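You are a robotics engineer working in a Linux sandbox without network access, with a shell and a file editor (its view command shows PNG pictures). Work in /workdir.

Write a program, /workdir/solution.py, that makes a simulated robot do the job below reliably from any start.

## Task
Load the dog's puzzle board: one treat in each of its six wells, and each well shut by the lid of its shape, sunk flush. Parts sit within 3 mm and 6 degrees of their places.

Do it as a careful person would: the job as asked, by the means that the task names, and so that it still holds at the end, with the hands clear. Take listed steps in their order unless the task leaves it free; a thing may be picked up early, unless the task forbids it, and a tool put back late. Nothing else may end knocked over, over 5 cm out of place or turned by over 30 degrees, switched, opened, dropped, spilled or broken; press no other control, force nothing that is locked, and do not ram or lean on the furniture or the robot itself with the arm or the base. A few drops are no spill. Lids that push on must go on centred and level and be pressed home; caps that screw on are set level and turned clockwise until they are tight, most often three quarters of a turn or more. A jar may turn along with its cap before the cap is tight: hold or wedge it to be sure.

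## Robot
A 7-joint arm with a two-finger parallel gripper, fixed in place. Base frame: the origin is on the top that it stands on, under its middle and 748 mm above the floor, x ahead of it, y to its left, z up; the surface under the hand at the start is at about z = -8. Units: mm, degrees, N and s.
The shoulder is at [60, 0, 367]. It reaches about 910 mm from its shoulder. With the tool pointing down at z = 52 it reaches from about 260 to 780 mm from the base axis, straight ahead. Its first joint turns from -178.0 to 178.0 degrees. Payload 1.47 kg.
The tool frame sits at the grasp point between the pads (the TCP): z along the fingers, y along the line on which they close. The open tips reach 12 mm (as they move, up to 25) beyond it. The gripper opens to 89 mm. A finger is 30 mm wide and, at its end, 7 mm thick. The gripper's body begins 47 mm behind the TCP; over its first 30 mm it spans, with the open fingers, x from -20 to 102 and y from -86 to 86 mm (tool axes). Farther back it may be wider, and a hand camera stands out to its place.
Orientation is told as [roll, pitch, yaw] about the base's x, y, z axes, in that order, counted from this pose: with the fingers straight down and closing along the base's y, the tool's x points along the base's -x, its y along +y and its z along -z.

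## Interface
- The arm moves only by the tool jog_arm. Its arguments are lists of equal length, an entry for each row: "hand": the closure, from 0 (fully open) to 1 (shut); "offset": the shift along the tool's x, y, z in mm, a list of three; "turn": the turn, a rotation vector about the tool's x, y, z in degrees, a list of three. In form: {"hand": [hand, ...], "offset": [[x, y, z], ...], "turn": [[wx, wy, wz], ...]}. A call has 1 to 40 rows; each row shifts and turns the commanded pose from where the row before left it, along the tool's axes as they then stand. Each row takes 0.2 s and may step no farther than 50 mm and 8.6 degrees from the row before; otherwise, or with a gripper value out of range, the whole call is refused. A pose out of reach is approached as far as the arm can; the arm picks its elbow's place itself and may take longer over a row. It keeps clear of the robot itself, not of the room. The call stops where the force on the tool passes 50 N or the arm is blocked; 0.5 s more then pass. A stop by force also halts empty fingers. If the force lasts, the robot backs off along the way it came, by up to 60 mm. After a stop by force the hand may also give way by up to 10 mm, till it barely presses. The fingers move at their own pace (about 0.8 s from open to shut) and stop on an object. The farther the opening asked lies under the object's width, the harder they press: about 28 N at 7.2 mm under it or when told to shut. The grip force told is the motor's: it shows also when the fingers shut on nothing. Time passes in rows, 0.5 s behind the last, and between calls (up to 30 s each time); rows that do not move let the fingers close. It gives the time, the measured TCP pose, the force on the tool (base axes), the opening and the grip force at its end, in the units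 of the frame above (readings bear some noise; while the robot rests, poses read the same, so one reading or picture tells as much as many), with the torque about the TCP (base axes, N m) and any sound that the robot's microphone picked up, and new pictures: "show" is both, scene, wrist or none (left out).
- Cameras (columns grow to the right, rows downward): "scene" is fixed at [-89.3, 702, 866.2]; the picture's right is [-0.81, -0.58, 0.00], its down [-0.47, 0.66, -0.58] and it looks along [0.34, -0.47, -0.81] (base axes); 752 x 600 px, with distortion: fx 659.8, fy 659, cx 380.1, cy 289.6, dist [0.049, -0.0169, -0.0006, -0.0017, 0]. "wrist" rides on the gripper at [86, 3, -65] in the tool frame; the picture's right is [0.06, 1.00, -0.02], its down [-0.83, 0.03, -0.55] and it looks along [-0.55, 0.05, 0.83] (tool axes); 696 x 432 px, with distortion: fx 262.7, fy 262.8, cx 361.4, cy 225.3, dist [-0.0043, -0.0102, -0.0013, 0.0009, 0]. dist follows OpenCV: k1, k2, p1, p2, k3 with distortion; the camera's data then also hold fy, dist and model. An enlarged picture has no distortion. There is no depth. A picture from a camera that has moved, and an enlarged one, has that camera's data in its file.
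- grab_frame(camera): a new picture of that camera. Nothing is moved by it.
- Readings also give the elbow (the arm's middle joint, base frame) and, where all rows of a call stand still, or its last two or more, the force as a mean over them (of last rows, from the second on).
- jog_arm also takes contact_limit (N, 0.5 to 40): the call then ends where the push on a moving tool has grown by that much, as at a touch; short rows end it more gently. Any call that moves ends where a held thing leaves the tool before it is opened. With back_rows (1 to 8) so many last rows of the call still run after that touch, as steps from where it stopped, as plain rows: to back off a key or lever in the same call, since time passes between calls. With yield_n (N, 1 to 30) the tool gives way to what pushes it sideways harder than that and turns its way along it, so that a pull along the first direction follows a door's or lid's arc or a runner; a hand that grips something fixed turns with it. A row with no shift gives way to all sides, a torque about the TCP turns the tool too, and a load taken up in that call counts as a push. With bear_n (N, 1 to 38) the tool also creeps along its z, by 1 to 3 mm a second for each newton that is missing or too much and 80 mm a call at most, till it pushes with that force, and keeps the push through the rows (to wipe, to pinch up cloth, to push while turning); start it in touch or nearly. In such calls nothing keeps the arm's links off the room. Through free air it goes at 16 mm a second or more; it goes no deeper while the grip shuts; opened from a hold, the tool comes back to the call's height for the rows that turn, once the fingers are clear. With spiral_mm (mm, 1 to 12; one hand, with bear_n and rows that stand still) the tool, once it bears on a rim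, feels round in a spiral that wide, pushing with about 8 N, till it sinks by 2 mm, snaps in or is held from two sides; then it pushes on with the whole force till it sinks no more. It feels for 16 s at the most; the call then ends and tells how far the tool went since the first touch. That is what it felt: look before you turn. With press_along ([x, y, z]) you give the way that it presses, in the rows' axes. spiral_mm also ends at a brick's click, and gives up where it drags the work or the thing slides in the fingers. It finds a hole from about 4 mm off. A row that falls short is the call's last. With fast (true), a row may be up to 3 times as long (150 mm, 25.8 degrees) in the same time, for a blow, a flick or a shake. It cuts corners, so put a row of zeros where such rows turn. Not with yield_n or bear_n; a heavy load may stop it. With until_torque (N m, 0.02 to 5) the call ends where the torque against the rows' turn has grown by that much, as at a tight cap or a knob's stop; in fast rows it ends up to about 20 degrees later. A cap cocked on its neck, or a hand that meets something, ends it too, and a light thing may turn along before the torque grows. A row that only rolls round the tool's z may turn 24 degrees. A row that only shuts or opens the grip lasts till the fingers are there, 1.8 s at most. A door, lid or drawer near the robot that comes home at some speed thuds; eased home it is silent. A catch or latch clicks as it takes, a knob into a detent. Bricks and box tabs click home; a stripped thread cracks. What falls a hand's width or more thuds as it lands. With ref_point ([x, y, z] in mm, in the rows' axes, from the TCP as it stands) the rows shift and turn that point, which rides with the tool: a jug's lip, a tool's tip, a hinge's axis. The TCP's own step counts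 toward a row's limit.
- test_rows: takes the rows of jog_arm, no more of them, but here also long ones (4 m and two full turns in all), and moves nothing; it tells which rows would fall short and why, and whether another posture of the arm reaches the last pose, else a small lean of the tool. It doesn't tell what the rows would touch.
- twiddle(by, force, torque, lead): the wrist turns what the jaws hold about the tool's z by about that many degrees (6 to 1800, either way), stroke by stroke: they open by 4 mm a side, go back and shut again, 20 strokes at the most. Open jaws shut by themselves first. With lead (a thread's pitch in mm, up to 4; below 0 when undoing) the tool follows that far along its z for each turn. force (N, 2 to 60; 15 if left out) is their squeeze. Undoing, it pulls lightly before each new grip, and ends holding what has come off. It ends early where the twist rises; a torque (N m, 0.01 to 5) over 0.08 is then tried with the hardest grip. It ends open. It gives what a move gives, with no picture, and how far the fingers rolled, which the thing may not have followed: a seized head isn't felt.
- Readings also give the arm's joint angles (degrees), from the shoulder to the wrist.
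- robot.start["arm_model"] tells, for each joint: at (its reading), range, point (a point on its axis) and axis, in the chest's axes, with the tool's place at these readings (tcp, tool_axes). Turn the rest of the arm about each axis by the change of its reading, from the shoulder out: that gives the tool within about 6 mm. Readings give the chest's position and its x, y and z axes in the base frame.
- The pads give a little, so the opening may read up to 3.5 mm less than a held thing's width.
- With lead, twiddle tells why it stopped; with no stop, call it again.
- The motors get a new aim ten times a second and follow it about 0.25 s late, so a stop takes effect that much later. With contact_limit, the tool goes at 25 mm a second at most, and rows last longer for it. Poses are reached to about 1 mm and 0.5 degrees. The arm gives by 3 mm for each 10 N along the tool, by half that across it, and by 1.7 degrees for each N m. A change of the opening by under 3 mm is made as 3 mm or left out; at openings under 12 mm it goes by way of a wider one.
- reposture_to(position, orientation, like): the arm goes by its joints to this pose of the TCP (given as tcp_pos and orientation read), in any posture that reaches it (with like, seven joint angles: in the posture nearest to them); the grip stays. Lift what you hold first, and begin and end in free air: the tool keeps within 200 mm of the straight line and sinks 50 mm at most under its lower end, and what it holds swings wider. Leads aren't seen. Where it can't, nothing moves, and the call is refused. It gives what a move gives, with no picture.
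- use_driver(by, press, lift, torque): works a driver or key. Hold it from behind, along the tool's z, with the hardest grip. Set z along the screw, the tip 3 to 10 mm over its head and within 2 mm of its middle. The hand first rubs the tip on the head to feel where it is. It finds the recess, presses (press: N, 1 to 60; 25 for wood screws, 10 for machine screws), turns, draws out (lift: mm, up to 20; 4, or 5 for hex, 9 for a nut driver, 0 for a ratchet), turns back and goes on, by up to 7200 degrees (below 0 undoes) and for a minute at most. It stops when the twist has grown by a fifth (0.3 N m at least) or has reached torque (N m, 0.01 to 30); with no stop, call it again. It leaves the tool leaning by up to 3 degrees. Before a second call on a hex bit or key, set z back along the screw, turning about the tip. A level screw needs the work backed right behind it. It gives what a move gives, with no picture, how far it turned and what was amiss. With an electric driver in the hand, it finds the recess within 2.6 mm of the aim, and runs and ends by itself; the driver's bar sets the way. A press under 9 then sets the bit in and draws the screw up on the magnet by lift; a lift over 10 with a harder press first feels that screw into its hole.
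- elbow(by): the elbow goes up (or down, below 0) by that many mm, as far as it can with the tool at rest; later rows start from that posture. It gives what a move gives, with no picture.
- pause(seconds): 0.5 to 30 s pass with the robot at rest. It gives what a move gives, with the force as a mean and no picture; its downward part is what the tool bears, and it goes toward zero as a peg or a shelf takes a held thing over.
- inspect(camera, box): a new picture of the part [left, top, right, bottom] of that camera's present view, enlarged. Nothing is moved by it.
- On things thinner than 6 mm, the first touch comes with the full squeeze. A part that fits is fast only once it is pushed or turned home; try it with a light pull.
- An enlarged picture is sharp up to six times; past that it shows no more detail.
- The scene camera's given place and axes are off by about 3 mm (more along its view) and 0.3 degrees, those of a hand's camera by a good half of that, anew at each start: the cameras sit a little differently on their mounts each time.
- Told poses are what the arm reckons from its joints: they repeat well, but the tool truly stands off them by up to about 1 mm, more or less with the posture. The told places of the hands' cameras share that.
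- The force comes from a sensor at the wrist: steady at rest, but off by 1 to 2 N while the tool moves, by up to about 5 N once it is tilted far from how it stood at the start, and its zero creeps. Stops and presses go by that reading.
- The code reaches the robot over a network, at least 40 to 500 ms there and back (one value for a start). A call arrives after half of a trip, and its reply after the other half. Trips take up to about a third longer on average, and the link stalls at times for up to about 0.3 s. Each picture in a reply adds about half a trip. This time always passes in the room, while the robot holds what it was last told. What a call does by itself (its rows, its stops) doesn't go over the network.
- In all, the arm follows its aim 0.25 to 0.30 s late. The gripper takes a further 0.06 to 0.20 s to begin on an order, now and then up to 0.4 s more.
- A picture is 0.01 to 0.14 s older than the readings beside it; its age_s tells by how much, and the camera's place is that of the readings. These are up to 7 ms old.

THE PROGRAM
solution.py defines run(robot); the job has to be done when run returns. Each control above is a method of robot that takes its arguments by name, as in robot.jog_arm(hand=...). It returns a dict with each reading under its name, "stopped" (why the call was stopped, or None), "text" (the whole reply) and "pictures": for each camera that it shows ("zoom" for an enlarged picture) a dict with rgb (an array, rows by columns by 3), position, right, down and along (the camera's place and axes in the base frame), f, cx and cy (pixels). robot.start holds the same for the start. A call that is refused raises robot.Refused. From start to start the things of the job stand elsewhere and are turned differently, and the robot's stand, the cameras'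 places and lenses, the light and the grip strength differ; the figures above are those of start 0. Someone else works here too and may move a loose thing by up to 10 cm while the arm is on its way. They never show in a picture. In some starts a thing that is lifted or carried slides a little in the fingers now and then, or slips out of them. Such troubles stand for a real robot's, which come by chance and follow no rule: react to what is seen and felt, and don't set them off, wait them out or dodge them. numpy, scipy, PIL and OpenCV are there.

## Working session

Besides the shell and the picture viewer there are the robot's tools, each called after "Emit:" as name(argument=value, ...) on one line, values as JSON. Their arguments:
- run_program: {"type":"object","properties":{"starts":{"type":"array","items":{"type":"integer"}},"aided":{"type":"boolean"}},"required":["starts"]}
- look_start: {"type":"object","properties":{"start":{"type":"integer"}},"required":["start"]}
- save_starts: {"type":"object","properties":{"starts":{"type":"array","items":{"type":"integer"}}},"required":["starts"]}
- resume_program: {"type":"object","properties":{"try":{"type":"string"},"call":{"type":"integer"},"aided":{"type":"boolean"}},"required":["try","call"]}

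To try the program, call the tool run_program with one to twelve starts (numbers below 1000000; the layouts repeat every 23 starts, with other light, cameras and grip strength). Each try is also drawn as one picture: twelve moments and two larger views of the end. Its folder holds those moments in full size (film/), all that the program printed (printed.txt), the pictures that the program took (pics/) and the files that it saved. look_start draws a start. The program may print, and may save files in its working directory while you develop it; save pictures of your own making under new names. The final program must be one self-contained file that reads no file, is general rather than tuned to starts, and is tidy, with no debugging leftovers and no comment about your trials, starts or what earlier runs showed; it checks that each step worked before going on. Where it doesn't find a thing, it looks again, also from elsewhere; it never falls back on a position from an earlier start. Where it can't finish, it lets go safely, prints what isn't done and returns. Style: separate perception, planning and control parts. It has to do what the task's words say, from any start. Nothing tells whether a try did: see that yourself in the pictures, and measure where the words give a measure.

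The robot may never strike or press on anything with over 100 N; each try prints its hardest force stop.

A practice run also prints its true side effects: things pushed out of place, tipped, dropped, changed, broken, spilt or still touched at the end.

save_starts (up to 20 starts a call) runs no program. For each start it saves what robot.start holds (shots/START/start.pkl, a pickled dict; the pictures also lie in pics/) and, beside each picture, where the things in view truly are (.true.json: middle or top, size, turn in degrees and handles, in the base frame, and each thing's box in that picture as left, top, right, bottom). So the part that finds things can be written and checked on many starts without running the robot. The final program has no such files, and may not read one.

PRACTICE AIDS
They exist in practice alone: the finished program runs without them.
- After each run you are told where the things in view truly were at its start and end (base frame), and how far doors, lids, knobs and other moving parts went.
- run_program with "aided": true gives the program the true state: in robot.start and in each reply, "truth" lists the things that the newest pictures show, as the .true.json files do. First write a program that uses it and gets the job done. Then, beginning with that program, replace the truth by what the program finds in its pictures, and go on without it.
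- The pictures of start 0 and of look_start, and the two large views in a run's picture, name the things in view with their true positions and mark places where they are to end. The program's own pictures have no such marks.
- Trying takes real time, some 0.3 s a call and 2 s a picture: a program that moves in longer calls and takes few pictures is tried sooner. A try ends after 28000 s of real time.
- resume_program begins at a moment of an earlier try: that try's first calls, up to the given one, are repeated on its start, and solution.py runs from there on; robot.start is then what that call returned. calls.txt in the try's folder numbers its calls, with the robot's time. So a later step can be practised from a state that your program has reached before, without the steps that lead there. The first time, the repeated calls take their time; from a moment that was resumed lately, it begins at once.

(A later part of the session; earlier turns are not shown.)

```bash
cd /workdir; wc -l src/*; cat src/a_models.py src/b_perception.py
```

```text
  237 src/a_models.py
  438 src/b_perception.py
  271 src/c_planning.py
  119 src/d_control.py
  322 src/e_job.py
   60 src/z_dev.py
 1447 total
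"""Load the dog's puzzle board: a treat into each well, then each well shut by its lid.

Units are mm, degrees and N; poses are in the robot's base frame unless said otherwise.
The parts of this file: models, perception, planning, control, and the job that joins them.
"""
import itertools
from dataclasses import dataclass, field, replace

import cv2
import numpy as np
from scipy import ndimage
from scipy.optimize import least_squares, linear_sum_assignment
from scipy.spatial.transform import Rotation


class Setback(Exception):
    """A step did not work out; the job looks again and tries anew."""


# ======================================================================================
# Models: poses, the puzzle's parts, the robot's hand and stand
# ======================================================================================

UP = np.array([0.0, 0.0, 1.0])


def turned(vector):
    """The rotation matrix of a rotation vector in degrees."""
    return Rotation.from_rotvec(vector, degrees=True).as_matrix()


def turn_of(matrix):
    return Rotation.from_matrix(matrix).as_rotvec(degrees=True)


def spin(angle):
    return turned(UP * angle)


def wrapped(angle):
    return (angle + 180.0) % 360.0 - 180.0


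def bearing(vector):
    return np.degrees(np.arctan2(vector[1], vector[0]))


def length(vectors):
    return np.linalg.norm(vectors, axis=-1)


def apart(a, b):
    """The level distance between two places."""
    return length(np.asarray(a)[..., :2] - np.asarray(b)[..., :2])


def polygon(half_x, half_y=None, z=0.0, sides=32, phase=0.0):
    """The corners of a regular polygon whose sides lie half_x and half_y from its middle."""
    angles = np.radians(phase + 360.0 * np.arange(sides) / sides)
    halves = np.array([half_x, half_y or half_x]) / np.cos(np.pi / sides)
    return np.c_[halves * np.c_[np.cos(angles), np.sin(angles)], np.full(sides, z)]


def box(xs, ys, zs):
    return np.array(list(itertools.product(xs, ys, zs)), float)


class Pose:
    """A rigid placement; a @ b is b, given in the axes of a."""

    def __init__(self, pos=(0.0, 0.0, 0.0), rot=None):
        self.pos = np.array(pos, float)
        self.rot = np.eye(3) if rot is None else rot

    def __matmul__(self, other):
        return Pose(self.apply(other.pos), self.rot @ other.rot)

    def apply(self, points):
        return np.asarray(points) @ self.rot.T + self.pos

    def inverse(self):
        return Pose(-self.pos @ self.rot, self.rot.T)

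    def raised(self, height):
        return Pose(self.pos + UP * height, self.rot)

    def nudged(self, change):
        """Shifted by change[:3] and turned about its own origin by change[3:]."""
        return Pose(self.pos + change[:3], turned(change[3:]) @ self.rot)

    def levelled(self):
        return Pose(self.pos, spin(self.heading))

    @property
    def heading(self):
        return bearing(self.rot[:, 0])

    @property
    def tilt(self):
        return np.degrees(np.arccos(np.clip(self.rot[2, 2], -1.0, 1.0)))


# The puzzle's parts are given at scale 1; their common scale is measured on the board.

@dataclass(frozen=True)
class Shape:
    name: str
    sides: int
    phase: float
    half_x: float
    half_y: float
    period: int  # the least turn after which the lid fits again

    def outline(self, grown=0.0, z=0.0):
        return polygon(self.half_x + grown, self.half_y + grown, z, self.sides, self.phase)


SHAPES = (
    Shape("round", 32, 0.0, 28.9, 28.9, 15),
    Shape("triangular", 3, 90.0, 21.5, 21.5, 120),
    Shape("square", 4, 45.0, 26.0, 26.0, 90),
    Shape("oval", 16, 11.25, 35.0, 24.0, 180),
    Shape("hexagonal", 6, 90.0, 27.8, 27.8, 60),
    Shape("pentagonal", 5, 90.0, 25.9, 25.9, 72),
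)
BOARD_HALF = (154.8, 104.8)
BOARD_HEIGHT = 38.0
WELL_PLACES = box((-95.0, 0.0, 95.0), (-47.5, 47.5), (0.0,))
WELL_PLAY = 0.72
CHAMFER = 1.0
LID_THICKNESS = 8.0
LID_HEIGHT = 33.6
KNOB_WIDTH = 21.6
KNOB_GRIP_HEIGHT = 28.0
TREAT_WIDTH = 19.0
TREAT_HEIGHT = 17.0


def lid_solid(shape, scale):
    """A lid as convex parts (plate, neck, head), with the origin under its knob."""
    head = KNOB_WIDTH / 2
    parts = (
        [shape.outline(z=1.3), shape.outline(z=LID_THICKNESS - 0.5)],
        [polygon(8.8, z=z, sides=16) for z in (LID_THICKNESS, 25.0)],
        [polygon(head - inset, z=LID_HEIGHT - below, sides=24)
         for inset, below in ((0.0, 7.5), (0.0, 2.0), (0.6, 0.6), (2.0, 0.0))],
    )
    return [np.vstack(rings) * scale for rings in parts]


def treat_solid(scale):
    """A treat as one block with rounded edges, with the origin under its middle."""
    rounding = 2.5
    half = TREAT_WIDTH / 2 - rounding
    corners = box((-half, half), (-half, half), (rounding, TREAT_HEIGHT - rounding))
    ways = box((0, 1), (0, 1), (0, 1))[1:]
    outward = box((-1, 1), (-1, 1), (-1, 1))[:, None] * ways / length(ways)[:, None]
    return [(corners[:, None] + rounding * outward).reshape(-1, 3) * scale]


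@dataclass(eq=False)
class Well:
    shape: Shape
    place: Pose  # on the board at scale 1
    filled: bool = False
    shut: bool = False


@dataclass
class Board:
    pose: Pose  # the middle of its top face
    scale: float
    wells: list = field(default_factory=list)

    @property
    def top(self):
        return self.pose.pos[2]

    @property
    def foot(self):
        return self.top - BOARD_HEIGHT * self.scale

    def mouth(self, well):
        return self.pose @ Pose(well.place.pos * self.scale, well.place.rot)

    def seat(self, well):
        """The pose of the well's lid when it is sunk flush."""
        return self.mouth(well).raised(-LID_THICKNESS * self.scale)

    def corners(self, depths=(0.0,), grown=0.0):
        x, y = np.add(BOARD_HALF, grown)
        return self.pose.apply(box((-x, x), (-y, y), np.negative(depths)) * self.scale)

    def covers(self, point, margin=0.0):
        local = self.pose.inverse().apply(point)[:2]
        return bool(np.all(np.abs(local) < np.multiply(BOARD_HALF, self.scale) + margin))


@dataclass
class Thing:
    """A measured loose part; shape is None for a treat."""
    shape: Shape
    solid: list
    pose: Pose
    colour: np.ndarray


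FULL_GAP = 89.0
FINGER_HALF_WIDTH = 15.0
SHOULDER = np.array([60.0, 0.0, 367.0])
UPPER_ARM, FOREARM, WRIST_OFFSET, TOOL_LENGTH = 297.7, 351.2, 76.0, 246.8
STAND_PLATE = ((-137.0, 142.0), (-132.0, 216.0), (68.0, 101.0))
STAND_POLE = (-98.0, 167.0)
FINGERS_DOWN = np.diag([1.0, -1.0, -1.0])


def tool_rot(heading, lean=0.0):
    """The tool with its camera side toward heading and its fingers leaning that way."""
    return spin(heading) @ turned([0.0, -lean, 0.0]) @ FINGERS_DOWN


def tip_reach(gap):
    """How far the finger tips stand beyond the TCP at this opening."""
    return float(np.interp(gap, [0.0, 20.0, 40.0, 65.0, 89.0], [24.0, 24.5, 23.5, 19.5, 12.0]))


def hand_boxes(gap):
    """The gripper as x, y and z ranges in tool axes; the last one is the camera."""
    tip, half = tip_reach(gap), gap / 2
    finger = (((0, 7), (-42, 0)), ((3, 13), (-50, -13)), ((3, 24), (-60, -39)),
              ((0, 44), (-85, -56)))
    boxes = [((-15.5, 15.5), side * np.add(ys, half), np.add(zs, tip))
             for side in (-1, 1) for ys, zs in finger]
    return boxes + [((-23, 23), (-53, 53), (-80, -47)), ((-40, 40), (-53, 53), (-200, -80)),
                    ((-57, -25), (-18, 18), (-125, -74)), ((68, 108), (-22, 22), (-92, -47))]


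# ======================================================================================
# Perception
# ======================================================================================

def camera_pose(picture):
    axes = np.array([picture["right"], picture["down"], picture["along"]]).T
    return Pose(picture["position"], Rotation.from_matrix(axes).as_matrix())


class View:
    """An undistorted picture of the hand's camera, with the parts that the hand hides."""

    def __init__(self, picture, tool, gap, mount_error):
        self.f = picture["f"]
        self.centre = np.array([picture["cx"], picture["cy"]])
        rgb = np.ascontiguousarray(picture["rgb"])
        self.clear = np.ones(rgb.shape[:2], bool)
        if picture.get("dist") is not None:
            lens = np.array([[self.f, 0, self.centre[0]],
                             [0, picture["fy"], self.centre[1]], [0, 0, 1]])
            distortion = np.array(picture["dist"], float)
            rgb = cv2.undistort(rgb, lens, distortion)
            self.clear = cv2.undistort(np.float32(self.clear), lens, distortion) > 0.99
        self.told = camera_pose(picture)
        self.correct(mount_error)
        self.rgb = np.float32(rgb)
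        self.light = np.log(self.rgb.mean(axis=2) + 8)
        smooth = cv2.GaussianBlur(self.rgb, (0, 0), 0.8)
        # Red over green and green over blue, much the same in light and in shade.
        self.colour = -np.diff(smooth, axis=2) / (smooth.mean(axis=2, keepdims=True) + 10)
        for ranges in hand_boxes(gap)[:-1]:
            grown = [(min(span) - 1.5, max(span) + 1.5) for span in ranges]
            self.clear &= ~self.cover(tool.apply(box(*grown)))

    def correct(self, mount_error):
        self.camera = self.told @ Pose().nudged(mount_error)

    def project(self, points):
        local = (points - self.camera.pos) @ self.camera.rot
        return self.centre + self.f * local[..., :2] / np.maximum(local[..., 2:], 3.0)

    def on_plane(self, pixels, z):
        slopes = (pixels - self.centre) / self.f
        rays = np.insert(slopes, 2, 1.0, axis=-1) @ self.camera.rot.T
        return self.camera.pos + rays * (z - self.camera.pos[2]) / rays[..., 2:]

    def pixel_size(self, point):
        return (point - self.camera.pos) @ self.camera.rot[:, 2] / self.f

    def cover(self, points):
        """The pixels that the convex hull of these points covers."""
        mask = np.zeros(self.clear.shape, np.uint8)
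        pixels = np.int32(np.clip(self.project(points), -30000, 30000).round())
        return cv2.fillConvexPoly(mask, cv2.convexHull(pixels), 1) > 0

    def sees(self, points):
        return sample(self.clear, self.project(points)) > 0.99


def sample(image, pixels):
    """An image's values at fractional pixels; zero outside it."""
    grid = np.float32(pixels if pixels.ndim == 3 else pixels.reshape(1, -1, 2))
    values = cv2.remap(np.float32(image), grid, None, cv2.INTER_LINEAR)
    return values.reshape(pixels.shape[:-1] + image.shape[2:])


def level_grid(middle, cells, step):
    offsets = np.arange(-cells, cells + 1) * step
    xs, ys = np.meshgrid(offsets, offsets)
    return middle + np.dstack([xs, ys, np.zeros_like(xs)])


def depth_inside(mask):
    return cv2.distanceTransform(np.uint8(mask), cv2.DIST_L2, 5)


class TopView:
    """A view redrawn as seen from straight above, on a level plane."""

    def __init__(self, view, z, step):
        self.step = step
        cells = int(1.4 * (view.camera.pos[2] - z) / step)
        self.points = level_grid([*view.camera.pos[:2], z], cells, step)
        self.pixels = view.project(self.points)
        self.seen = self.take(view.clear & ~view.cover(box(*STAND_PLATE))) > 0.99
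        self.colour, self.light = self.take(view.colour), self.take(view.light)
        self.table_colour = np.array([-0.14, 0.14])
        for spread in (0.17, 0.1, 0.1):
            self.table = self.seen & (length(self.colour - self.table_colour) < spread)
            if self.table.any():
                self.table_colour = np.median(self.colour[self.table], axis=0)

    def take(self, image):
        return sample(image, self.pixels)

    def at(self, layer, points):
        return sample(layer, (points - self.points[0, 0])[..., :2] / self.step)


# ---- The board -----------------------------------------------------------------------

def board_template(heading, scale, step):
    """Weights that ask for wood on the board's top, and for none in its wells or around it."""
    local = level_grid(np.zeros(3), int(225 / step), step) @ spin(heading) / scale
    outside = (np.abs(local[..., :2]) - BOARD_HALF).max(axis=-1)
    to_well = length(local[:, :, None] - WELL_PLACES).min(axis=-1)
    top, wells, around = (outside < 0) & (to_well > 33), to_well < 20, abs(outside - 10) < 10
    return np.float32(top / top.sum() - 0.5 * wells / wells.sum() - 0.5 * around / around.sum())


def spot_board(view, z, scales):
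    """The board's rough pose and how well it matches there (2 at best)."""
    top = TopView(view, z, 5.0)
    brightest = cv2.morphologyEx(top.light, cv2.MORPH_CLOSE, np.ones((17, 17)))
    redness, yellowness = top.colour[..., 0], top.colour[..., 1]
    wood = ((redness > top.table_colour[0] + 0.09) & (redness < 0.42) & (yellowness > 0.08)
            & (yellowness < 0.55) & (top.light > brightest - 0.3))
    evidence = np.float32(np.where(wood, 1, -1) * top.seen)
    best = (-np.inf, None)
    for heading, scale in itertools.product(range(0, 180, 4), scales):
        scores = cv2.filter2D(evidence, -1, board_template(heading, scale, top.step),
                              borderType=cv2.BORDER_CONSTANT)
        _, score, _, (column, row) = cv2.minMaxLoc(scores)
        if score > best[0]:
            best = (score, Board(Pose(top.points[row, column], spin(heading)), scale))
    return best


def along_sides(corners, count):
    """Points along a polygon's sides, and the outward normals there."""
    sides = np.roll(corners, -1, axis=0) - corners
    shares = np.linspace(0.0, 1.0, max(1, count // len(corners)) + 2)[1:-1] * 0.86 + 0.07
    points = corners[:, None] + shares[:, None] * sides[:, None]
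    normals = np.cross(sides, UP) / length(sides)[:, None]
    return points.reshape(-1, 3), np.repeat(normals, len(shares), axis=0)


def rim_edges(shape, place):
    return along_sides(place.apply(shape.outline(WELL_PLAY, -CHAMFER)), 48)


def board_edges(board):
    """Points on the board's border and open rims, at scale 1, with normals toward the wood."""
    x, y = BOARD_HALF
    border, outward = along_sides(box((-x, x), (-y, y), (-CHAMFER,))[[0, 2, 3, 1]], 120)
    edges = [(border, -outward)]
    edges += [rim_edges(well.shape, well.place) for well in board.wells if not well.shut]
    return [np.vstack(part) for part in zip(*edges)]


def edge_slopes(view, board, edges, offsets):
    """How fast the light rises per mm across each edge point, and which points are in sight."""
    points, normals = board.pose.apply(edges[0] * board.scale), edges[1] @ board.pose.rot.T
    lines = points[:, None] + offsets[:, None] * normals[:, None]
    sideways = np.cross(normals, UP)[:, None]
    light = np.mean([sample(view.light, view.project(lines + shift * sideways))
                     for shift in (-1.0, -0.5, 0.0, 0.5, 1.0)], axis=0)
    step = offsets[1] - offsets[0]
    slopes = ndimage.gaussian_filter1d(light, 2.0, axis=1, order=1, mode="nearest") / step
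    in_sight = (view.sees(lines - sideways) & view.sees(lines + sideways)).all(axis=1)
    in_sight &= sample(view.cover(box(*STAND_PLATE)), view.project(points)) == 0
    return lines, slopes * in_sight[:, None], in_sight


def mark_edges(view, board, edges, roam, reach):
    """Where the edge points show: all slide together by up to roam, then each by up to reach."""
    step = max(0.1, reach / 25)
    span = 1.5 * roam + reach
    offsets = np.arange(-span, span + step, step)
    lines, slopes, in_sight = edge_slopes(view, board, edges, offsets)
    rows = np.arange(len(lines))
    slides = level_grid(np.zeros(3), int(roam / 0.4), 0.4).reshape(-1, 3) @ edges[1].T
    support = np.clip(slopes, 0.0, 0.5)[rows, np.int32((slides + span) / step + 0.5)]
    slide = slides[support.sum(axis=1).argmax()]
    slopes = slopes * (np.abs(offsets - slide[:, None]) <= reach)
    found = slopes.max(axis=1) > 0.06 / max(1.0, reach / 3)
    return found, view.project(lines[rows, slopes.argmax(axis=1)][found]), in_sight.sum()


def fit_board(board, views, leeway, passes, mount_error=None):
    """Fit the board to its edges; leeway is that of x, y, z, heading and scale in percent.

    With mount_error, the error of the camera's mount is fitted too. Gives the board, that
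    error, and the share of the edge points in sight that lie where they should.
    """
    edges = board_edges(board)
    values = np.zeros(5)
    if mount_error is not None:
        values, leeway = np.r_[values, mount_error], np.r_[leeway, 3, 3, 4, 0.3, 0.3, 0.3]

    def adjust(values):
        if mount_error is not None:
            for view in views:
                view.correct(values[5:])
        return replace(board, pose=board.pose.nudged(np.r_[values[:3], 0, 0, values[3]]),
                       scale=board.scale * (1 + values[4] / 100))

    def misses(values):
        trial = adjust(values)
        gaps = []
        for view, (found, pixels, _) in zip(views, marks):
            shown = view.on_plane(pixels, trial.top - CHAMFER * trial.scale)
            local = trial.pose.inverse().apply(shown) / trial.scale
            gaps.append(((local - edges[0][found]) * edges[1][found]).sum(axis=1))
        return np.concatenate(gaps)

    for roam, reach in passes:
        marks = [mark_edges(view, adjust(values), edges, roam, reach) for view in views]
        values = robust_fit(misses, values, leeway, "soft_l1", 0.25)
    in_sight = max(30, sum(count for _, _, count in marks))
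    return adjust(values), values[5:], np.sum(np.abs(misses(values)) < 0.8) / in_sight


def robust_fit(misses, start, leeway, loss, tolerance):
    """Least squares on the misses (mm), each value loosely held near zero by its leeway."""
    def residuals(values):
        return np.r_[misses(values), np.repeat(0.15 * values / leeway, 16)]
    return least_squares(residuals, start, loss=loss, f_scale=tolerance, ftol=1e-4,
                         max_nfev=40).x


def name_wells(view, board):
    """Which shape each of the six wells has, and which way round."""
    def contrast(shape, place):
        _, slopes, in_sight = edge_slopes(view, board, rim_edges(shape, place),
                                          np.arange(-1.5, 1.6, 0.1))
        return np.clip(slopes.max(axis=1), 0.0, 0.25).sum() / max(1, in_sight.sum())

    matches = [[max(((contrast(shape, Pose(pos, spin(angle))), -angle)
                     for angle in (0, 90, 180, 270))) for shape in SHAPES] for pos in WELL_PLACES]
    scores, angles = np.moveaxis(matches, 2, 0)
    return [Well(SHAPES[j], Pose(WELL_PLACES[i], spin(-angles[i, j])))
            for i, j in zip(*linear_sum_assignment(-scores))]


def holds_treat(view, board, well):
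    """Whether a treat lies in the well's pocket: it is redder than wood in any shade."""
    return True


# ---- Loose things --------------------------------------------------------------------

@dataclass(eq=False)
class Spot:
    """A patch of colour that looks like a lid or a treat."""
    is_lid: bool
    pos: np.ndarray
    colour: np.ndarray


def bare_wood(view, board):
    """The pixels that show the board itself or what is sunk in its wells."""
    whole = view.cover(board.corners((0.0, BOARD_HEIGHT), grown=6.0))
    face = view.cover(board.corners(grown=-4.0)) & view.clear
    done = np.zeros_like(whole)
    for well in board.wells:
        rim = board.mouth(well).apply(well.shape.outline(4.0) * board.scale)
        face &= ~view.cover(rim)
        if well.shut:
            knob = board.seat(well).apply(polygon(15.0, z=LID_HEIGHT + 3) * board.scale)
            done |= view.cover(np.vstack([rim, knob]))
    if face.sum() < 100 or not board.wells:
        return whole
    unlike = length(view.colour - np.median(view.colour[face], axis=0))
    darker = np.median(view.light[face]) - view.light
    foreign = (unlike > 0.4) | (face & (unlike > 0.12) & (darker + 2 * unlike > 0.7))
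    return (whole & ~foreign) | done


def find_spots(view, top, board):
    """The lids and treats that a top view shows, told apart by their girth and colour."""
    vivid = (top.seen & (length(top.colour - top.table_colour) > 0.2)
             & (length(top.colour) > 0.28) & (top.light > np.log(28)))
    ground = depth_inside(top.table) * top.step > 5
    if board is not None:
        wood = top.take(bare_wood(view, board)) > 0.5
        vivid &= ~wood
        ground |= wood
    girth = cv2.GaussianBlur(depth_inside(vivid) * top.step, (0, 0), 1.0)
    window = np.ones((2 * int(9 / top.step) + 1,) * 2)
    peaks = np.argwhere((girth > 4.5) & (girth < 40) & (girth == cv2.dilate(girth, window)))
    unseen_or_ground, vivid = np.float32(ground | ~top.seen), np.float32(vivid)
    surroundings = np.array([polygon(radius) for radius in range(40, 200, 12)])
    spots = []
    for cell in sorted(map(tuple, peaks), key=lambda cell: -girth[cell]):
        pos, is_lid = top.points[cell], bool(girth[cell] > 15.5)
        colour = np.median(top.at(top.colour, pos + polygon(girth[cell] / 2)), axis=0)
        beside = top.at(unseen_or_ground, pos + surroundings[:6 if is_lid else None])
        on_table = beside.max(axis=0).mean() > 0.82
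        brown = 0.25 < colour[0] < 0.9 and -0.05 < colour[1] < 0.6
        alone = top.at(vivid, pos + polygon(21.0)).mean() < 0.35
        if board is not None and board.covers(view.on_plane(top.pixels[cell], board.top)):
            pos = view.on_plane(top.pixels[cell], board.top + 10.0)
        taken = any(apart(pos, spot.pos) < (40 if spot.is_lid else 15) for spot in spots)
        if on_table and not taken and (is_lid or (brown and alone)):
            spots.append(Spot(is_lid, pos, colour))
    return spots


class TableMap:
    """Where loose things and bare table were last seen."""

    STEP = 10.0

    def __init__(self):
        self.spots = []
        self.cells = level_grid(np.zeros(3), 95, self.STEP)
        self.bare = np.zeros(self.cells.shape[:2], bool)

    def update(self, view, board):
        """Take in a wide view; gives the spots that it shows."""
        z = 12.0 + (0.0 if board is None else board.foot)
        height = view.camera.pos[2] - z
        top = TopView(view, z, height / 250)

        def in_sight(spot):
            around = spot.pos + polygon(22.0 if spot.is_lid else 10.0)
            return (apart(spot.pos, view.camera.pos) < 1.1 * height
                    and top.at(top.seen, around).min() > 0.5)

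        fresh = [spot for spot in find_spots(view, top, board)
                 if in_sight(spot) and apart(spot.pos, SHOULDER) < 900]
        self.spots = fresh + [
            old for old in self.spots if not in_sight(old) and not any(
                new.is_lid == old.is_lid and apart(new.pos, old.pos) < 20 for new in fresh)]
        self.bare = np.where(top.at(top.seen, self.cells) > 0.99,
                             top.at(top.table, self.cells) > 0.3, self.bare)
        return fresh

    def of_kind(self, is_lid):
        return [spot for spot in self.spots if spot.is_lid == is_lid]

    def free_places(self, radius):
        return self.cells[depth_inside(self.bare) * self.STEP > radius]


def trace(view, inner, outer):
    """The outline (pixels) and colour of the thing that shows at inner, and not at outer."""
    looks = np.dstack([view.colour, 0.15 * cv2.GaussianBlur(view.light, (0, 0), 0.8)])
    inner, outer = (view.project(points[view.sees(points)]) for points in (inner, outer))
    if len(inner) < 5 or len(outer) < 10:
        raise Setback("the thing is out of sight")
    own = np.median(sample(looks, inner), axis=0)
    others = np.unique(np.round(sample(looks, outer) / 0.08), axis=0) * 0.08
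    others = others[length(others - own) > 0.3 * length(own[:2])]
    to_own = length(looks - own)
    mask = view.clear & (to_own < 0.7 * length(own[:2]))
    for other in others:
        mask[mask] = to_own[mask] < length(looks[mask] - other)
    mask = cv2.morphologyEx(np.uint8(mask), cv2.MORPH_OPEN, np.ones((3, 3)))
    contours = cv2.findContours(mask, cv2.RETR_EXTERNAL, cv2.CHAIN_APPROX_NONE)[0]
    hits = [sum(cv2.pointPolygonTest(contour, tuple(pixel), False) > 0 for pixel in inner)
            if len(contour) > 40 else 0 for contour in contours]
    if max(hits, default=0) < 0.3 * len(inner):
        raise Setback("nothing stands out where the thing should be")
    rough = contours[int(np.argmax(hits))][:, 0].astype(float)
    tangents = ndimage.gaussian_filter1d(rough, 3.0, axis=0, order=1, mode="wrap")
    normals = tangents[:, ::-1] * (1, -1) / (length(tangents)[:, None] + 1e-9)
    lines = rough[:, None] + np.arange(-4.0, 4.1, 0.25)[:, None] * normals[:, None]
    hues = np.diff(sample(view.rgb, lines), axis=2)
    slopes = length(ndimage.gaussian_filter1d(hues, 3.0, axis=1, order=1, mode="nearest"))
    outline = lines[np.arange(len(lines)), slopes.argmax(axis=1)]
    outline = outline[(sample(view.clear, lines) > 0.99).all(axis=1)]
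    if len(outline) < 20:
        raise Setback("too little of the thing shows")
    return outline[::max(1, len(outline) // 150)], own[:2]


def trace_at(view, is_lid, middle):
    """Trace the lid or treat whose bulk lies about this point."""
    radii = ((5.0, 10.0, 15.0), (54.0, 60.0)) if is_lid else ((2.0, 4.0), (21.0, 25.0))
    facing = Pose(middle, np.eye(3) if is_lid else view.camera.rot)
    return trace(view, *(facing.apply(np.vstack([polygon(r) for r in rings])) for rings in radii))


def beyond_hull(pixels, corners):
    """How far pixels lie outside the convex hull of corners; below zero inside it."""
    hull = corners[cv2.convexHull(np.float32(corners), returnPoints=False)[:, 0]]
    sides = np.roll(hull, -1, axis=0) - hull
    normals = sides[:, ::-1] * (1, -1) / (length(sides)[:, None] + 1e-9)
    return (pixels @ normals.T - (hull * normals).sum(axis=1)).max(axis=1)


def fit_solid(solid, sightings, guess, leeway):
    """The pose at which a solid has the outlines seen, and its misfit in mm."""
    def misses(change):
        pose = guess.nudged(change)
        return np.concatenate([
            view.pixel_size(guess.pos) * np.min(
                [beyond_hull(outline, view.project(pose.apply(part))) for part in solid], axis=0)
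            for view, outline in sightings])

    change = robust_fit(misses, np.zeros(6), leeway, "soft_l1", 1.0)
    change = robust_fit(misses, change, leeway, "cauchy", 0.3)
    return guess.nudged(change), np.minimum(np.abs(misses(change)), 3.0).mean()


def recognise(view, spot, board, shapes):
    """The lid (of one of these shapes) or the treat at a spot, from one view from above."""
    outline, colour = trace_at(view, spot.is_lid, spot.pos)
    floor = board.top if board.covers(spot.pos) else board.foot
    middle = view.on_plane(outline, floor + 9.0).mean(axis=0)
    fits = []
    for shape in shapes if spot.is_lid else [None]:
        solid = lid_solid(shape, board.scale) if shape else treat_solid(board.scale)
        for heading in range(0, shape.period if shape else 90, 30):
            guess = Pose([*middle[:2], floor], spin(heading))
            pose, misfit = fit_solid(solid, [(view, outline)], guess, (50, 50, 1, 0.3, 0.3, 200))
            fits.append((misfit, Thing(shape, solid, pose, colour)))
    misfit, thing = min(fits, key=lambda fit: fit[0])
    note("recognise", thing, misfit=misfit, next=min([m for m, t in fits if t.shape != thing.shape], default=0))  # DEV
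    if misfit > 1.0:
        raise Setback("the spot is no part of the puzzle")
    return thing, (view, outline)


def pin_down(thing, sighting, view):
    """The thing's pose from an earlier sighting together with a view from another side."""
    outline, _ = trace_at(view, thing.shape is not None, thing.pose.apply(UP * 9.0))
    tilt = 5.0 if thing.shape else 0.3
    pose, misfit = fit_solid(thing.solid, [sighting, (view, outline)], thing.pose,
                             (20, 20, 20, tilt, tilt, 50))
    note("pin", replace(thing, pose=pose), misfit=misfit)  # DEV
    if misfit > 0.7:
        raise Setback("the thing no longer lies as it was seen")
    return replace(thing, pose=pose if pose.tilt > 3.0 else pose.levelled())


def find_in_hand(view, thing, expected):
    """The pose of a held thing, which may have slid from where it is expected."""
    outline, _ = trace_at(view, thing.shape is not None, expected.apply(UP * 8.0))
    pose, misfit = fit_solid(thing.solid, [(view, outline)], expected, (1, 1, 0.7, 0.5, 0.5, 2))
    note("held", replace(thing, pose=pose), misfit=misfit, change=np.r_[pose.pos - expected.pos, turn_of(pose.rot @ expected.rot.T)])  # DEV
    if misfit > 0.9:
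        raise Setback("the held thing is hard to make out")
    return pose
```

```bash
cd /workdir; cat src/c_planning.py src/d_control.py
```

```text
# ======================================================================================
# Planning
# ======================================================================================

APPROACH = 48.0      # from where the hand goes straight in to a grasp
HOVER = 40.0         # a held thing's height over the board while the well is measured
TREAT_GRIP = 10.0    # how far down a treat the finger tips reach
TIP_CLEARANCE = 2.5  # between the finger tips and a lid's plate or the board


@dataclass
class Block:
    """An upright box, rounded by radius, that the hand stays margin away from."""
    pose: Pose
    half: tuple
    radius: float
    heights: tuple
    margin: float

    def distance(self, points):
        local = (points - self.pose.pos) @ self.pose.rot
        level = length(np.maximum(np.abs(local[:, :2]) - self.half, 0.0)) - self.radius
        upright = np.maximum(self.heights[0] - points[:, 2], points[:, 2] - self.heights[1])
        return length(np.maximum(np.c_[level, upright], 0.0)).min() - self.margin


def post(place, radius, heights, margin):
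    return Block(Pose([*place[:2], 0.0]), (0.0, 0.0), radius, heights, margin)


POLE = post(STAND_POLE, 32.0, (100.0, 2000.0), 10.0)
STAND = (
    Block(Pose(np.mean(STAND_PLATE, axis=1)), np.ptp(STAND_PLATE[:2], axis=1) / 2, 0.0,
          STAND_PLATE[2], 5.0),
    post((0.0, 0.0), 115.0, (0.0, 70.0), 8.0),
    post(SHOULDER, 85.0, (100.0, 450.0), 10.0),
    POLE,
)


def twist(tool):
    """How far the hand is turned from having its camera on the side away from the robot."""
    return wrapped(tool.heading - bearing(tool.pos - SHOULDER))


def within_reach(tool, slack=0.0):
    """Whether the arm, elbow up, takes this pose and stays off the stand's pole."""
    axis = tool.rot[:, 2]
    hub = tool.pos - TOOL_LENGTH * axis
    inward = SHOULDER - hub - axis * ((SHOULDER - hub) @ axis)
    wrist = hub + WRIST_OFFSET * inward / length(inward)
    span = length(wrist - SHOULDER)
    if not (155 - 2 * slack < span < 640 + slack and apart(wrist, SHOULDER) > 120
            and abs(twist(tool)) < 151 + slack):
        return False
    way = (wrist - SHOULDER) / span
    lift = UP - way * way[2]
    along = (span ** 2 + UPPER_ARM ** 2 - FOREARM ** 2) / (2 * span)
    elbow = SHOULDER + along * way + np.sqrt(UPPER_ARM ** 2 - along ** 2) * lift / length(lift)
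    links = np.vstack([np.linspace(a, b, 10)
                       for a, b in itertools.pairwise((SHOULDER, elbow, wrist, hub))])
    return POLE.distance(links) > 65 - 2 * slack


def hand_points(gap):
    def ticks(span):
        return np.linspace(*span, int(np.ptp(span) / 11) + 2)
    return np.vstack([box(*map(ticks, ranges)) for ranges in hand_boxes(gap)])


class Space:
    """What the hand, at a given opening and with what it holds, has to keep clear of."""

    def __init__(self, board, spots, gap, load=()):
        self.points = np.vstack([hand_points(gap), *load])
        self.floor = 40.0 if board is None else board.foot
        self.supports = []
        self.blocks = list(STAND)
        for spot in spots:
            z = spot.pos[2]
            if spot.is_lid:
                self.blocks += [post(spot.pos, 34.0, (z - 12, z - 3), 1.0),
                                post(spot.pos, 13.0, (z - 12, z + 24), 2.0)]
            else:
                self.blocks.append(post(spot.pos, 9.0, (z - 12, z + 9), 0.5))
        if board is not None:
            self.supports.append(Block(board.pose, np.multiply(BOARD_HALF, board.scale), 0.0,
                                       (board.foot, board.top), 0.5))
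            self.blocks += [post(board.mouth(well).pos, 12.0, (board.top, board.top + 28), 2.0)
                            for well in board.wells if well.shut]

    def room(self, tool):
        """The distances to the nearest obstacle, and to the table or the board."""
        points = tool.apply(self.points)
        return (min(block.distance(points) for block in self.blocks),
                min([points[:, 2].min() - self.floor]
                    + [block.distance(points) for block in self.supports]))

    def cost(self, *tools):
        """How awkward these poses are; infinite if one is out of reach or meets something."""
        if not all(within_reach(tool) for tool in tools):
            return np.inf
        free, above = np.min([self.room(tool) for tool in tools], axis=0)
        if min(free, above) <= 0:
            return np.inf
        return (twist(tools[0]) / 90) ** 2 + 20 / (free + 1)


def cheapest(options, what):
    """The choice of the least cost among (cost, choice) pairs."""
    cost, choice = min(options, key=lambda option: option[0], default=(np.inf, None))
    if not np.isfinite(cost):
        raise Setback(f"the hand finds no way to {what}")
    return choice


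def sweep(start, goal, height, bulge):
    """Poses from start round the robot to goal: no lower than height, bulge farther out."""
    def polar(tool):
        lean = turn_of(tool_rot(tool.heading).T @ tool.rot)
        return np.r_[bearing(tool.pos - SHOULDER), apart(tool.pos, SHOULDER), tool.pos[2],
                     twist(tool), lean]

    first, last = polar(start), polar(goal)
    change = last - first
    travel = np.hypot(np.radians(change[0]) * (max(first[1], last[1]) + bulge), length(change[1:3]))
    turn = np.hypot(change[0] + change[3], length(change[4:]))
    poses = []
    for share in np.linspace(0, 1, int(max((travel + bulge) / 36, turn / 7.5)) + 2):
        angle, radius, z, twisted, *lean = first + share * change
        radius += bulge * np.sin(np.pi * share)
        pos = SHOULDER * (1, 1, 0) + spin(angle) @ (radius, 0.0, max(z, height))
        poses.append(Pose(pos, tool_rot(angle + twisted) @ turned(lean)))
    return poses + [goal]


def plan_route(space, start, goal):
    """The lowest and straightest sweep that keeps clear of everything."""
    needed = min(10.0, *space.room(start), *space.room(goal)) - 0.5
    for strict in (True, False):
        for height, bulge in itertools.product((0, 90, 110, 130, 160, 220, 320), (0, 50, 120)):
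            poses = sweep(start, goal, height, bulge)
            if all((within_reach(tool, slack=5.0) or not strict)
                   and min(space.room(tool)) > needed for tool in poses[1:]):
                return poses
    raise Setback("the hand finds no clear route")


def plan_look(space, mount, tool, target, distance):
    """A pose near tool from which the camera looks steeply down on the target."""
    outward = bearing(target - SHOULDER)
    options = []
    for angle, (lean, slant) in itertools.product(
            range(-135, 136, 15), ((24, 0), (35, 0), (45, -15), (55, -28), (12, 12), (0, 22))):
        heading = outward + angle
        rot = tool_rot(heading, lean)
        eye = target + spin(heading) @ turned([0, slant, 0]) @ (UP * distance)
        pose = Pose(eye - rot @ mount.pos, rot)
        effort = abs(slant) / 6 + abs(twist(pose) - twist(tool)) / 90 + lean / 100
        options.append((space.cost(pose) + effort, pose))
    return cheapest(options, "look there")


def survey_pose(angle):
    """High over the table at this bearing, with the camera looking straight down."""
    return Pose(SHOULDER * (1, 1, 0) + spin(angle) @ (470.0, 0.0, 430.0), tool_rot(angle, 28.0))


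def plan_calibration(space, board, tool):
    """Views of the board from several sides and heights, in the order of the least turning."""
    outward = bearing(board.pose.pos - SHOULDER)
    middle = board.pose.pos + spin(outward) @ (30.0, 0.0, 0.0)
    poses = [Pose(middle + UP * height, tool_rot(outward + angle)) @ Pose([ahead, 0.0, 0.0])
             for angle, height, ahead in ((-110, 130, -20), (0, 220, 30), (0, 105, -35),
                                          (110, 130, -20))]
    poses = [pose for pose in poses if np.isfinite(space.cost(pose))]
    return poses[::-1] if twist(tool) > 0 else poses


def plan_touch(space, board, tool):
    """The pose at which the shut fingers meet the wood between four wells."""
    poses = [Pose(board.pose.apply([x * board.scale, 0.0, tip_reach(0.0)]), tool_rot(heading))
             for x in (-47.5, 47.5) for heading in range(0, 360, 30)]
    return cheapest([(space.cost(pose.raised(3.0), pose.raised(25.0))
                      + abs(twist(pose) - twist(tool)) / 90, pose) for pose in poses],
                    "touch the board")


def backed_off(tool):
    return tool @ Pose([0.0, 0.0, -APPROACH])


def grip_on(thing, scale, angle, lean=0.0):
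    """The tool's pose in a thing's own axes when it holds the knob or the treat's top."""
    rot = tool_rot(angle, lean)
    if thing.shape is None:
        height, depth = TREAT_HEIGHT * scale, TREAT_GRIP
    else:
        height = KNOB_GRIP_HEIGHT * scale
        headroom = height - LID_THICKNESS * scale - TIP_CLEARANCE
        depth = ((headroom - FINGER_HALF_WIDTH * abs(np.sin(np.radians(lean))))
                 / np.cos(np.radians(lean)))
    return Pose(UP * height - rot[:, 2] * (tip_reach(KNOB_WIDTH) - depth), rot)


def pick_cost(space, tool):
    return space.cost(tool, backed_off(tool), tool.raised(APPROACH))


def hover_options(space, tool):
    """(cost, pose) beside a placing pose, from where the camera sees the well past the load."""
    poses = [tool.raised(HOVER + LID_THICKNESS) @ Pose([x, y, 0.0])
             for x, y in ((-40, 0), (-25, 45), (-25, -45), (0, 65), (0, -65))]
    for rank, pose in enumerate(poses):
        cost = space.cost(pose, tool.raised(LID_THICKNESS + 6.0))
        if np.isfinite(cost):
            return cost + 0.5 * rank, pose
    return np.inf, None


def plan_treat_grip(space, treat, scale):
    grips = [grip_on(treat, scale, angle) for angle in (0, 90, 180, 270)]
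    return cheapest([(pick_cost(space, treat.pose @ grip), grip) for grip in grips],
                    "take the treat")


def plan_treat_drop(space, laden, board, well, tool):
    """The pose from which the well is measured before the treat goes in."""
    options = []
    for heading in range(0, 360, 15):
        drop = Pose(board.mouth(well).pos, tool_rot(heading)).raised(
            tip_reach(TREAT_WIDTH) + TIP_CLEARANCE)
        cost, hover = hover_options(laden, drop)
        options.append((space.cost(drop) + cost + abs(twist(drop) - twist(tool)) / 45, hover))
    return cheapest(options, "bring the treat to its well")


def plan_lid_move(space, laden_with, board, well, lid):
    """The grip on a lid, its turn in the well and the pose from which the well is measured."""
    options = []
    for angle in range(0, 360, 15):
        grip = grip_on(lid, board.scale, angle)
        to_pick = pick_cost(space, lid.pose @ grip)
        for turn in range(0, 360, lid.shape.period) if np.isfinite(to_pick) else ():
            fit = Pose(rot=spin(turn))
            options.append((to_pick + space.cost(board.seat(well) @ fit @ grip), grip, fit))
    for cost, grip, fit in sorted(options, key=lambda option: option[0]):
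        if np.isfinite(cost):
            _, hover = hover_options(laden_with(grip), board.seat(well) @ fit @ grip)
            if hover is not None:
                return grip, fit, hover
    return None


def plan_fetch(space, board, lid, places):
    """For a lid that an upright hand can't take: a leaning grip, and a handier place for it."""
    grips = [(lean, grip_on(lid, board.scale, angle, lean))
             for lean in (0, 10, 20, 28, 35, 40, 45, 50) for angle in range(0, 360, 10)]
    grip = cheapest([(pick_cost(space, lid.pose @ grip) + lean / 10, grip)
                     for lean, grip in grips], "take the lid")
    for place in sorted(places, key=lambda place: apart(place, lid.pose.pos))[::3]:
        outward = bearing(place - SHOULDER)
        swing = outward - bearing(lid.pose.pos - SHOULDER)
        pose = Pose([*place[:2], board.foot], spin(lid.pose.heading + swing))
        upright = [Pose(pose.pos + shift, spin(outward)) @ grip_on(lid, board.scale, 0.0)
                   for shift in polygon(30.0, sides=4)]
        if all(np.isfinite(pick_cost(space, tool)) for tool in upright + [pose @ grip]):
            return grip, pose
    raise Setback("there is no free place for the lid")


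# ======================================================================================
# Control
# ======================================================================================

class Arm:
    """Moves the hand along poses and keeps the newest readings."""

    READING_ZERO = np.diag([-1.0, 1.0, -1.0])

    def __init__(self, robot):
        self.robot = robot
        self.gap = FULL_GAP
        self.aim = None
        self.read(robot.start)

    def read(self, reply):
        angles = Rotation.from_euler("xyz", reply["orientation"], degrees=True)
        self.pose = Pose(reply["tcp_pos"], angles.as_matrix() @ self.READING_ZERO)
        self.opening = reply["opening"]
        self.joints = reply["joint angles"]
        if self.aim is None or not self.is_at(self.aim, 2.0, 0.8):
            self.aim = self.pose

    def is_at(self, goal, distance, angle):
        return (length(self.pose.pos - goal.pos) < distance
                and length(turn_of(self.pose.rot.T @ goal.rot)) < angle)

    def jog(self, poses, **options):
        """Go through the poses in straight rows; tells whether something stopped the hand."""
        rows = []
        for goal in poses:
            start = rows[-1] if rows else self.aim
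            shift, turn = goal.pos - start.pos, turn_of(goal.rot @ start.rot.T)
            count = int(max(length(shift) / 45, length(turn) / 8.4)) + 1
            rows += [start.nudged(np.r_[shift, turn] * (i + 1) / count) for i in range(count)]
        for first in range(0, len(rows), 40):
            batch = rows[first:first + 40]
            steps = [a.inverse() @ b for a, b in itertools.pairwise([self.aim] + batch)]
            reply = self.robot.jog_arm(
                hand=[float(1 - self.gap / FULL_GAP)] * len(steps),
                offset=[step.pos.tolist() for step in steps],
                turn=[turn_of(step.rot).tolist() for step in steps], **options)
            self.aim = None if reply["stopped"] else batch[-1]
            self.read(reply)
            if reply["stopped"]:
                return True
        return False

    def move(self, *poses):
        """Go through free air, and make sure of having arrived."""
        if self.jog(poses) or not self.is_at(poses[-1], 6.0, 3.0):
            raise Setback("the arm did not get where it was sent")

    def feel(self, goal, force):
        """Go slowly toward goal; tells whether the hand touched something on the way."""
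        return self.jog([goal], contact_limit=force)

    def steered_to(self, goal):
        """The aim that makes up for how far the hand stands off its present aim."""
        return self.aim.nudged(np.r_[goal.pos - self.pose.pos, turn_of(goal.rot @ self.pose.rot.T)])

    def press(self, force, **options):
        self.jog([self.aim] * 4, bear_n=force, **options)
        self.aim = self.pose

    def rise(self, height):
        self.jog([self.aim.raised(height)])

    def set_gap(self, gap):
        self.gap = gap
        self.jog([self.aim])

    def straighten(self):
        """Bring the elbow back over the line from shoulder to hand; only in free air."""
        outward = bearing(self.pose.pos - SHOULDER)
        if abs(self.joints[2]) < 45 and abs(twist(self.pose)) < 155:
            return
        back = spin(-twist(self.pose)) if abs(twist(self.pose)) >= 155 else np.eye(3)
        for turn in (back, np.eye(3)):
            goal = Pose(self.pose.pos, turn @ self.pose.rot)
            angles = Rotation.from_matrix(goal.rot @ self.READING_ZERO).as_euler("xyz", True)
            try:
                reply = self.robot.reposture_to(
                    position=goal.pos.tolist(), orientation=angles.tolist(),
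                    like=[float(outward), 0, 0, 120, 0, 60, float(-twist(goal))])
            except self.robot.Refused:
                continue
            self.aim = goal
            self.read(reply)
            return


class Eye:
    """Takes wide and enlarged views with the hand's camera."""

    def __init__(self, robot, arm):
        self.robot, self.arm = robot, arm
        self.lens = robot.start["pictures"]["wrist"]
        self.mount = arm.pose.inverse() @ camera_pose(self.lens)
        self.mount_error = np.zeros(6)

    def view_of(self, picture):
        return View(picture, self.arm.pose, self.arm.opening, self.mount_error)

    def wide(self):
        return self.view_of(self.robot.grab_frame(camera="wrist")["pictures"]["wrist"])

    def close(self, points):
        """An enlarged view that takes in these points as far as the camera sees them."""
        local = (self.arm.pose @ self.mount).inverse().apply(points)
        pixels = (self.lens["f"] * local[:, :2] / np.maximum(local[:, 2:], 3.0)
                  + (self.lens["cx"], self.lens["cy"]))
        pixels = np.clip(pixels, 0, self.lens["rgb"].shape[1::-1])
        if np.ptp(pixels, axis=0).min() < 16:
            raise Setback("the place is out of the camera's view")
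        frame = [int(value) for value in (*pixels.min(axis=0), *pixels.max(axis=0))]
        return self.view_of(self.robot.inspect(camera="wrist", box=frame)["pictures"]["zoom"])
```

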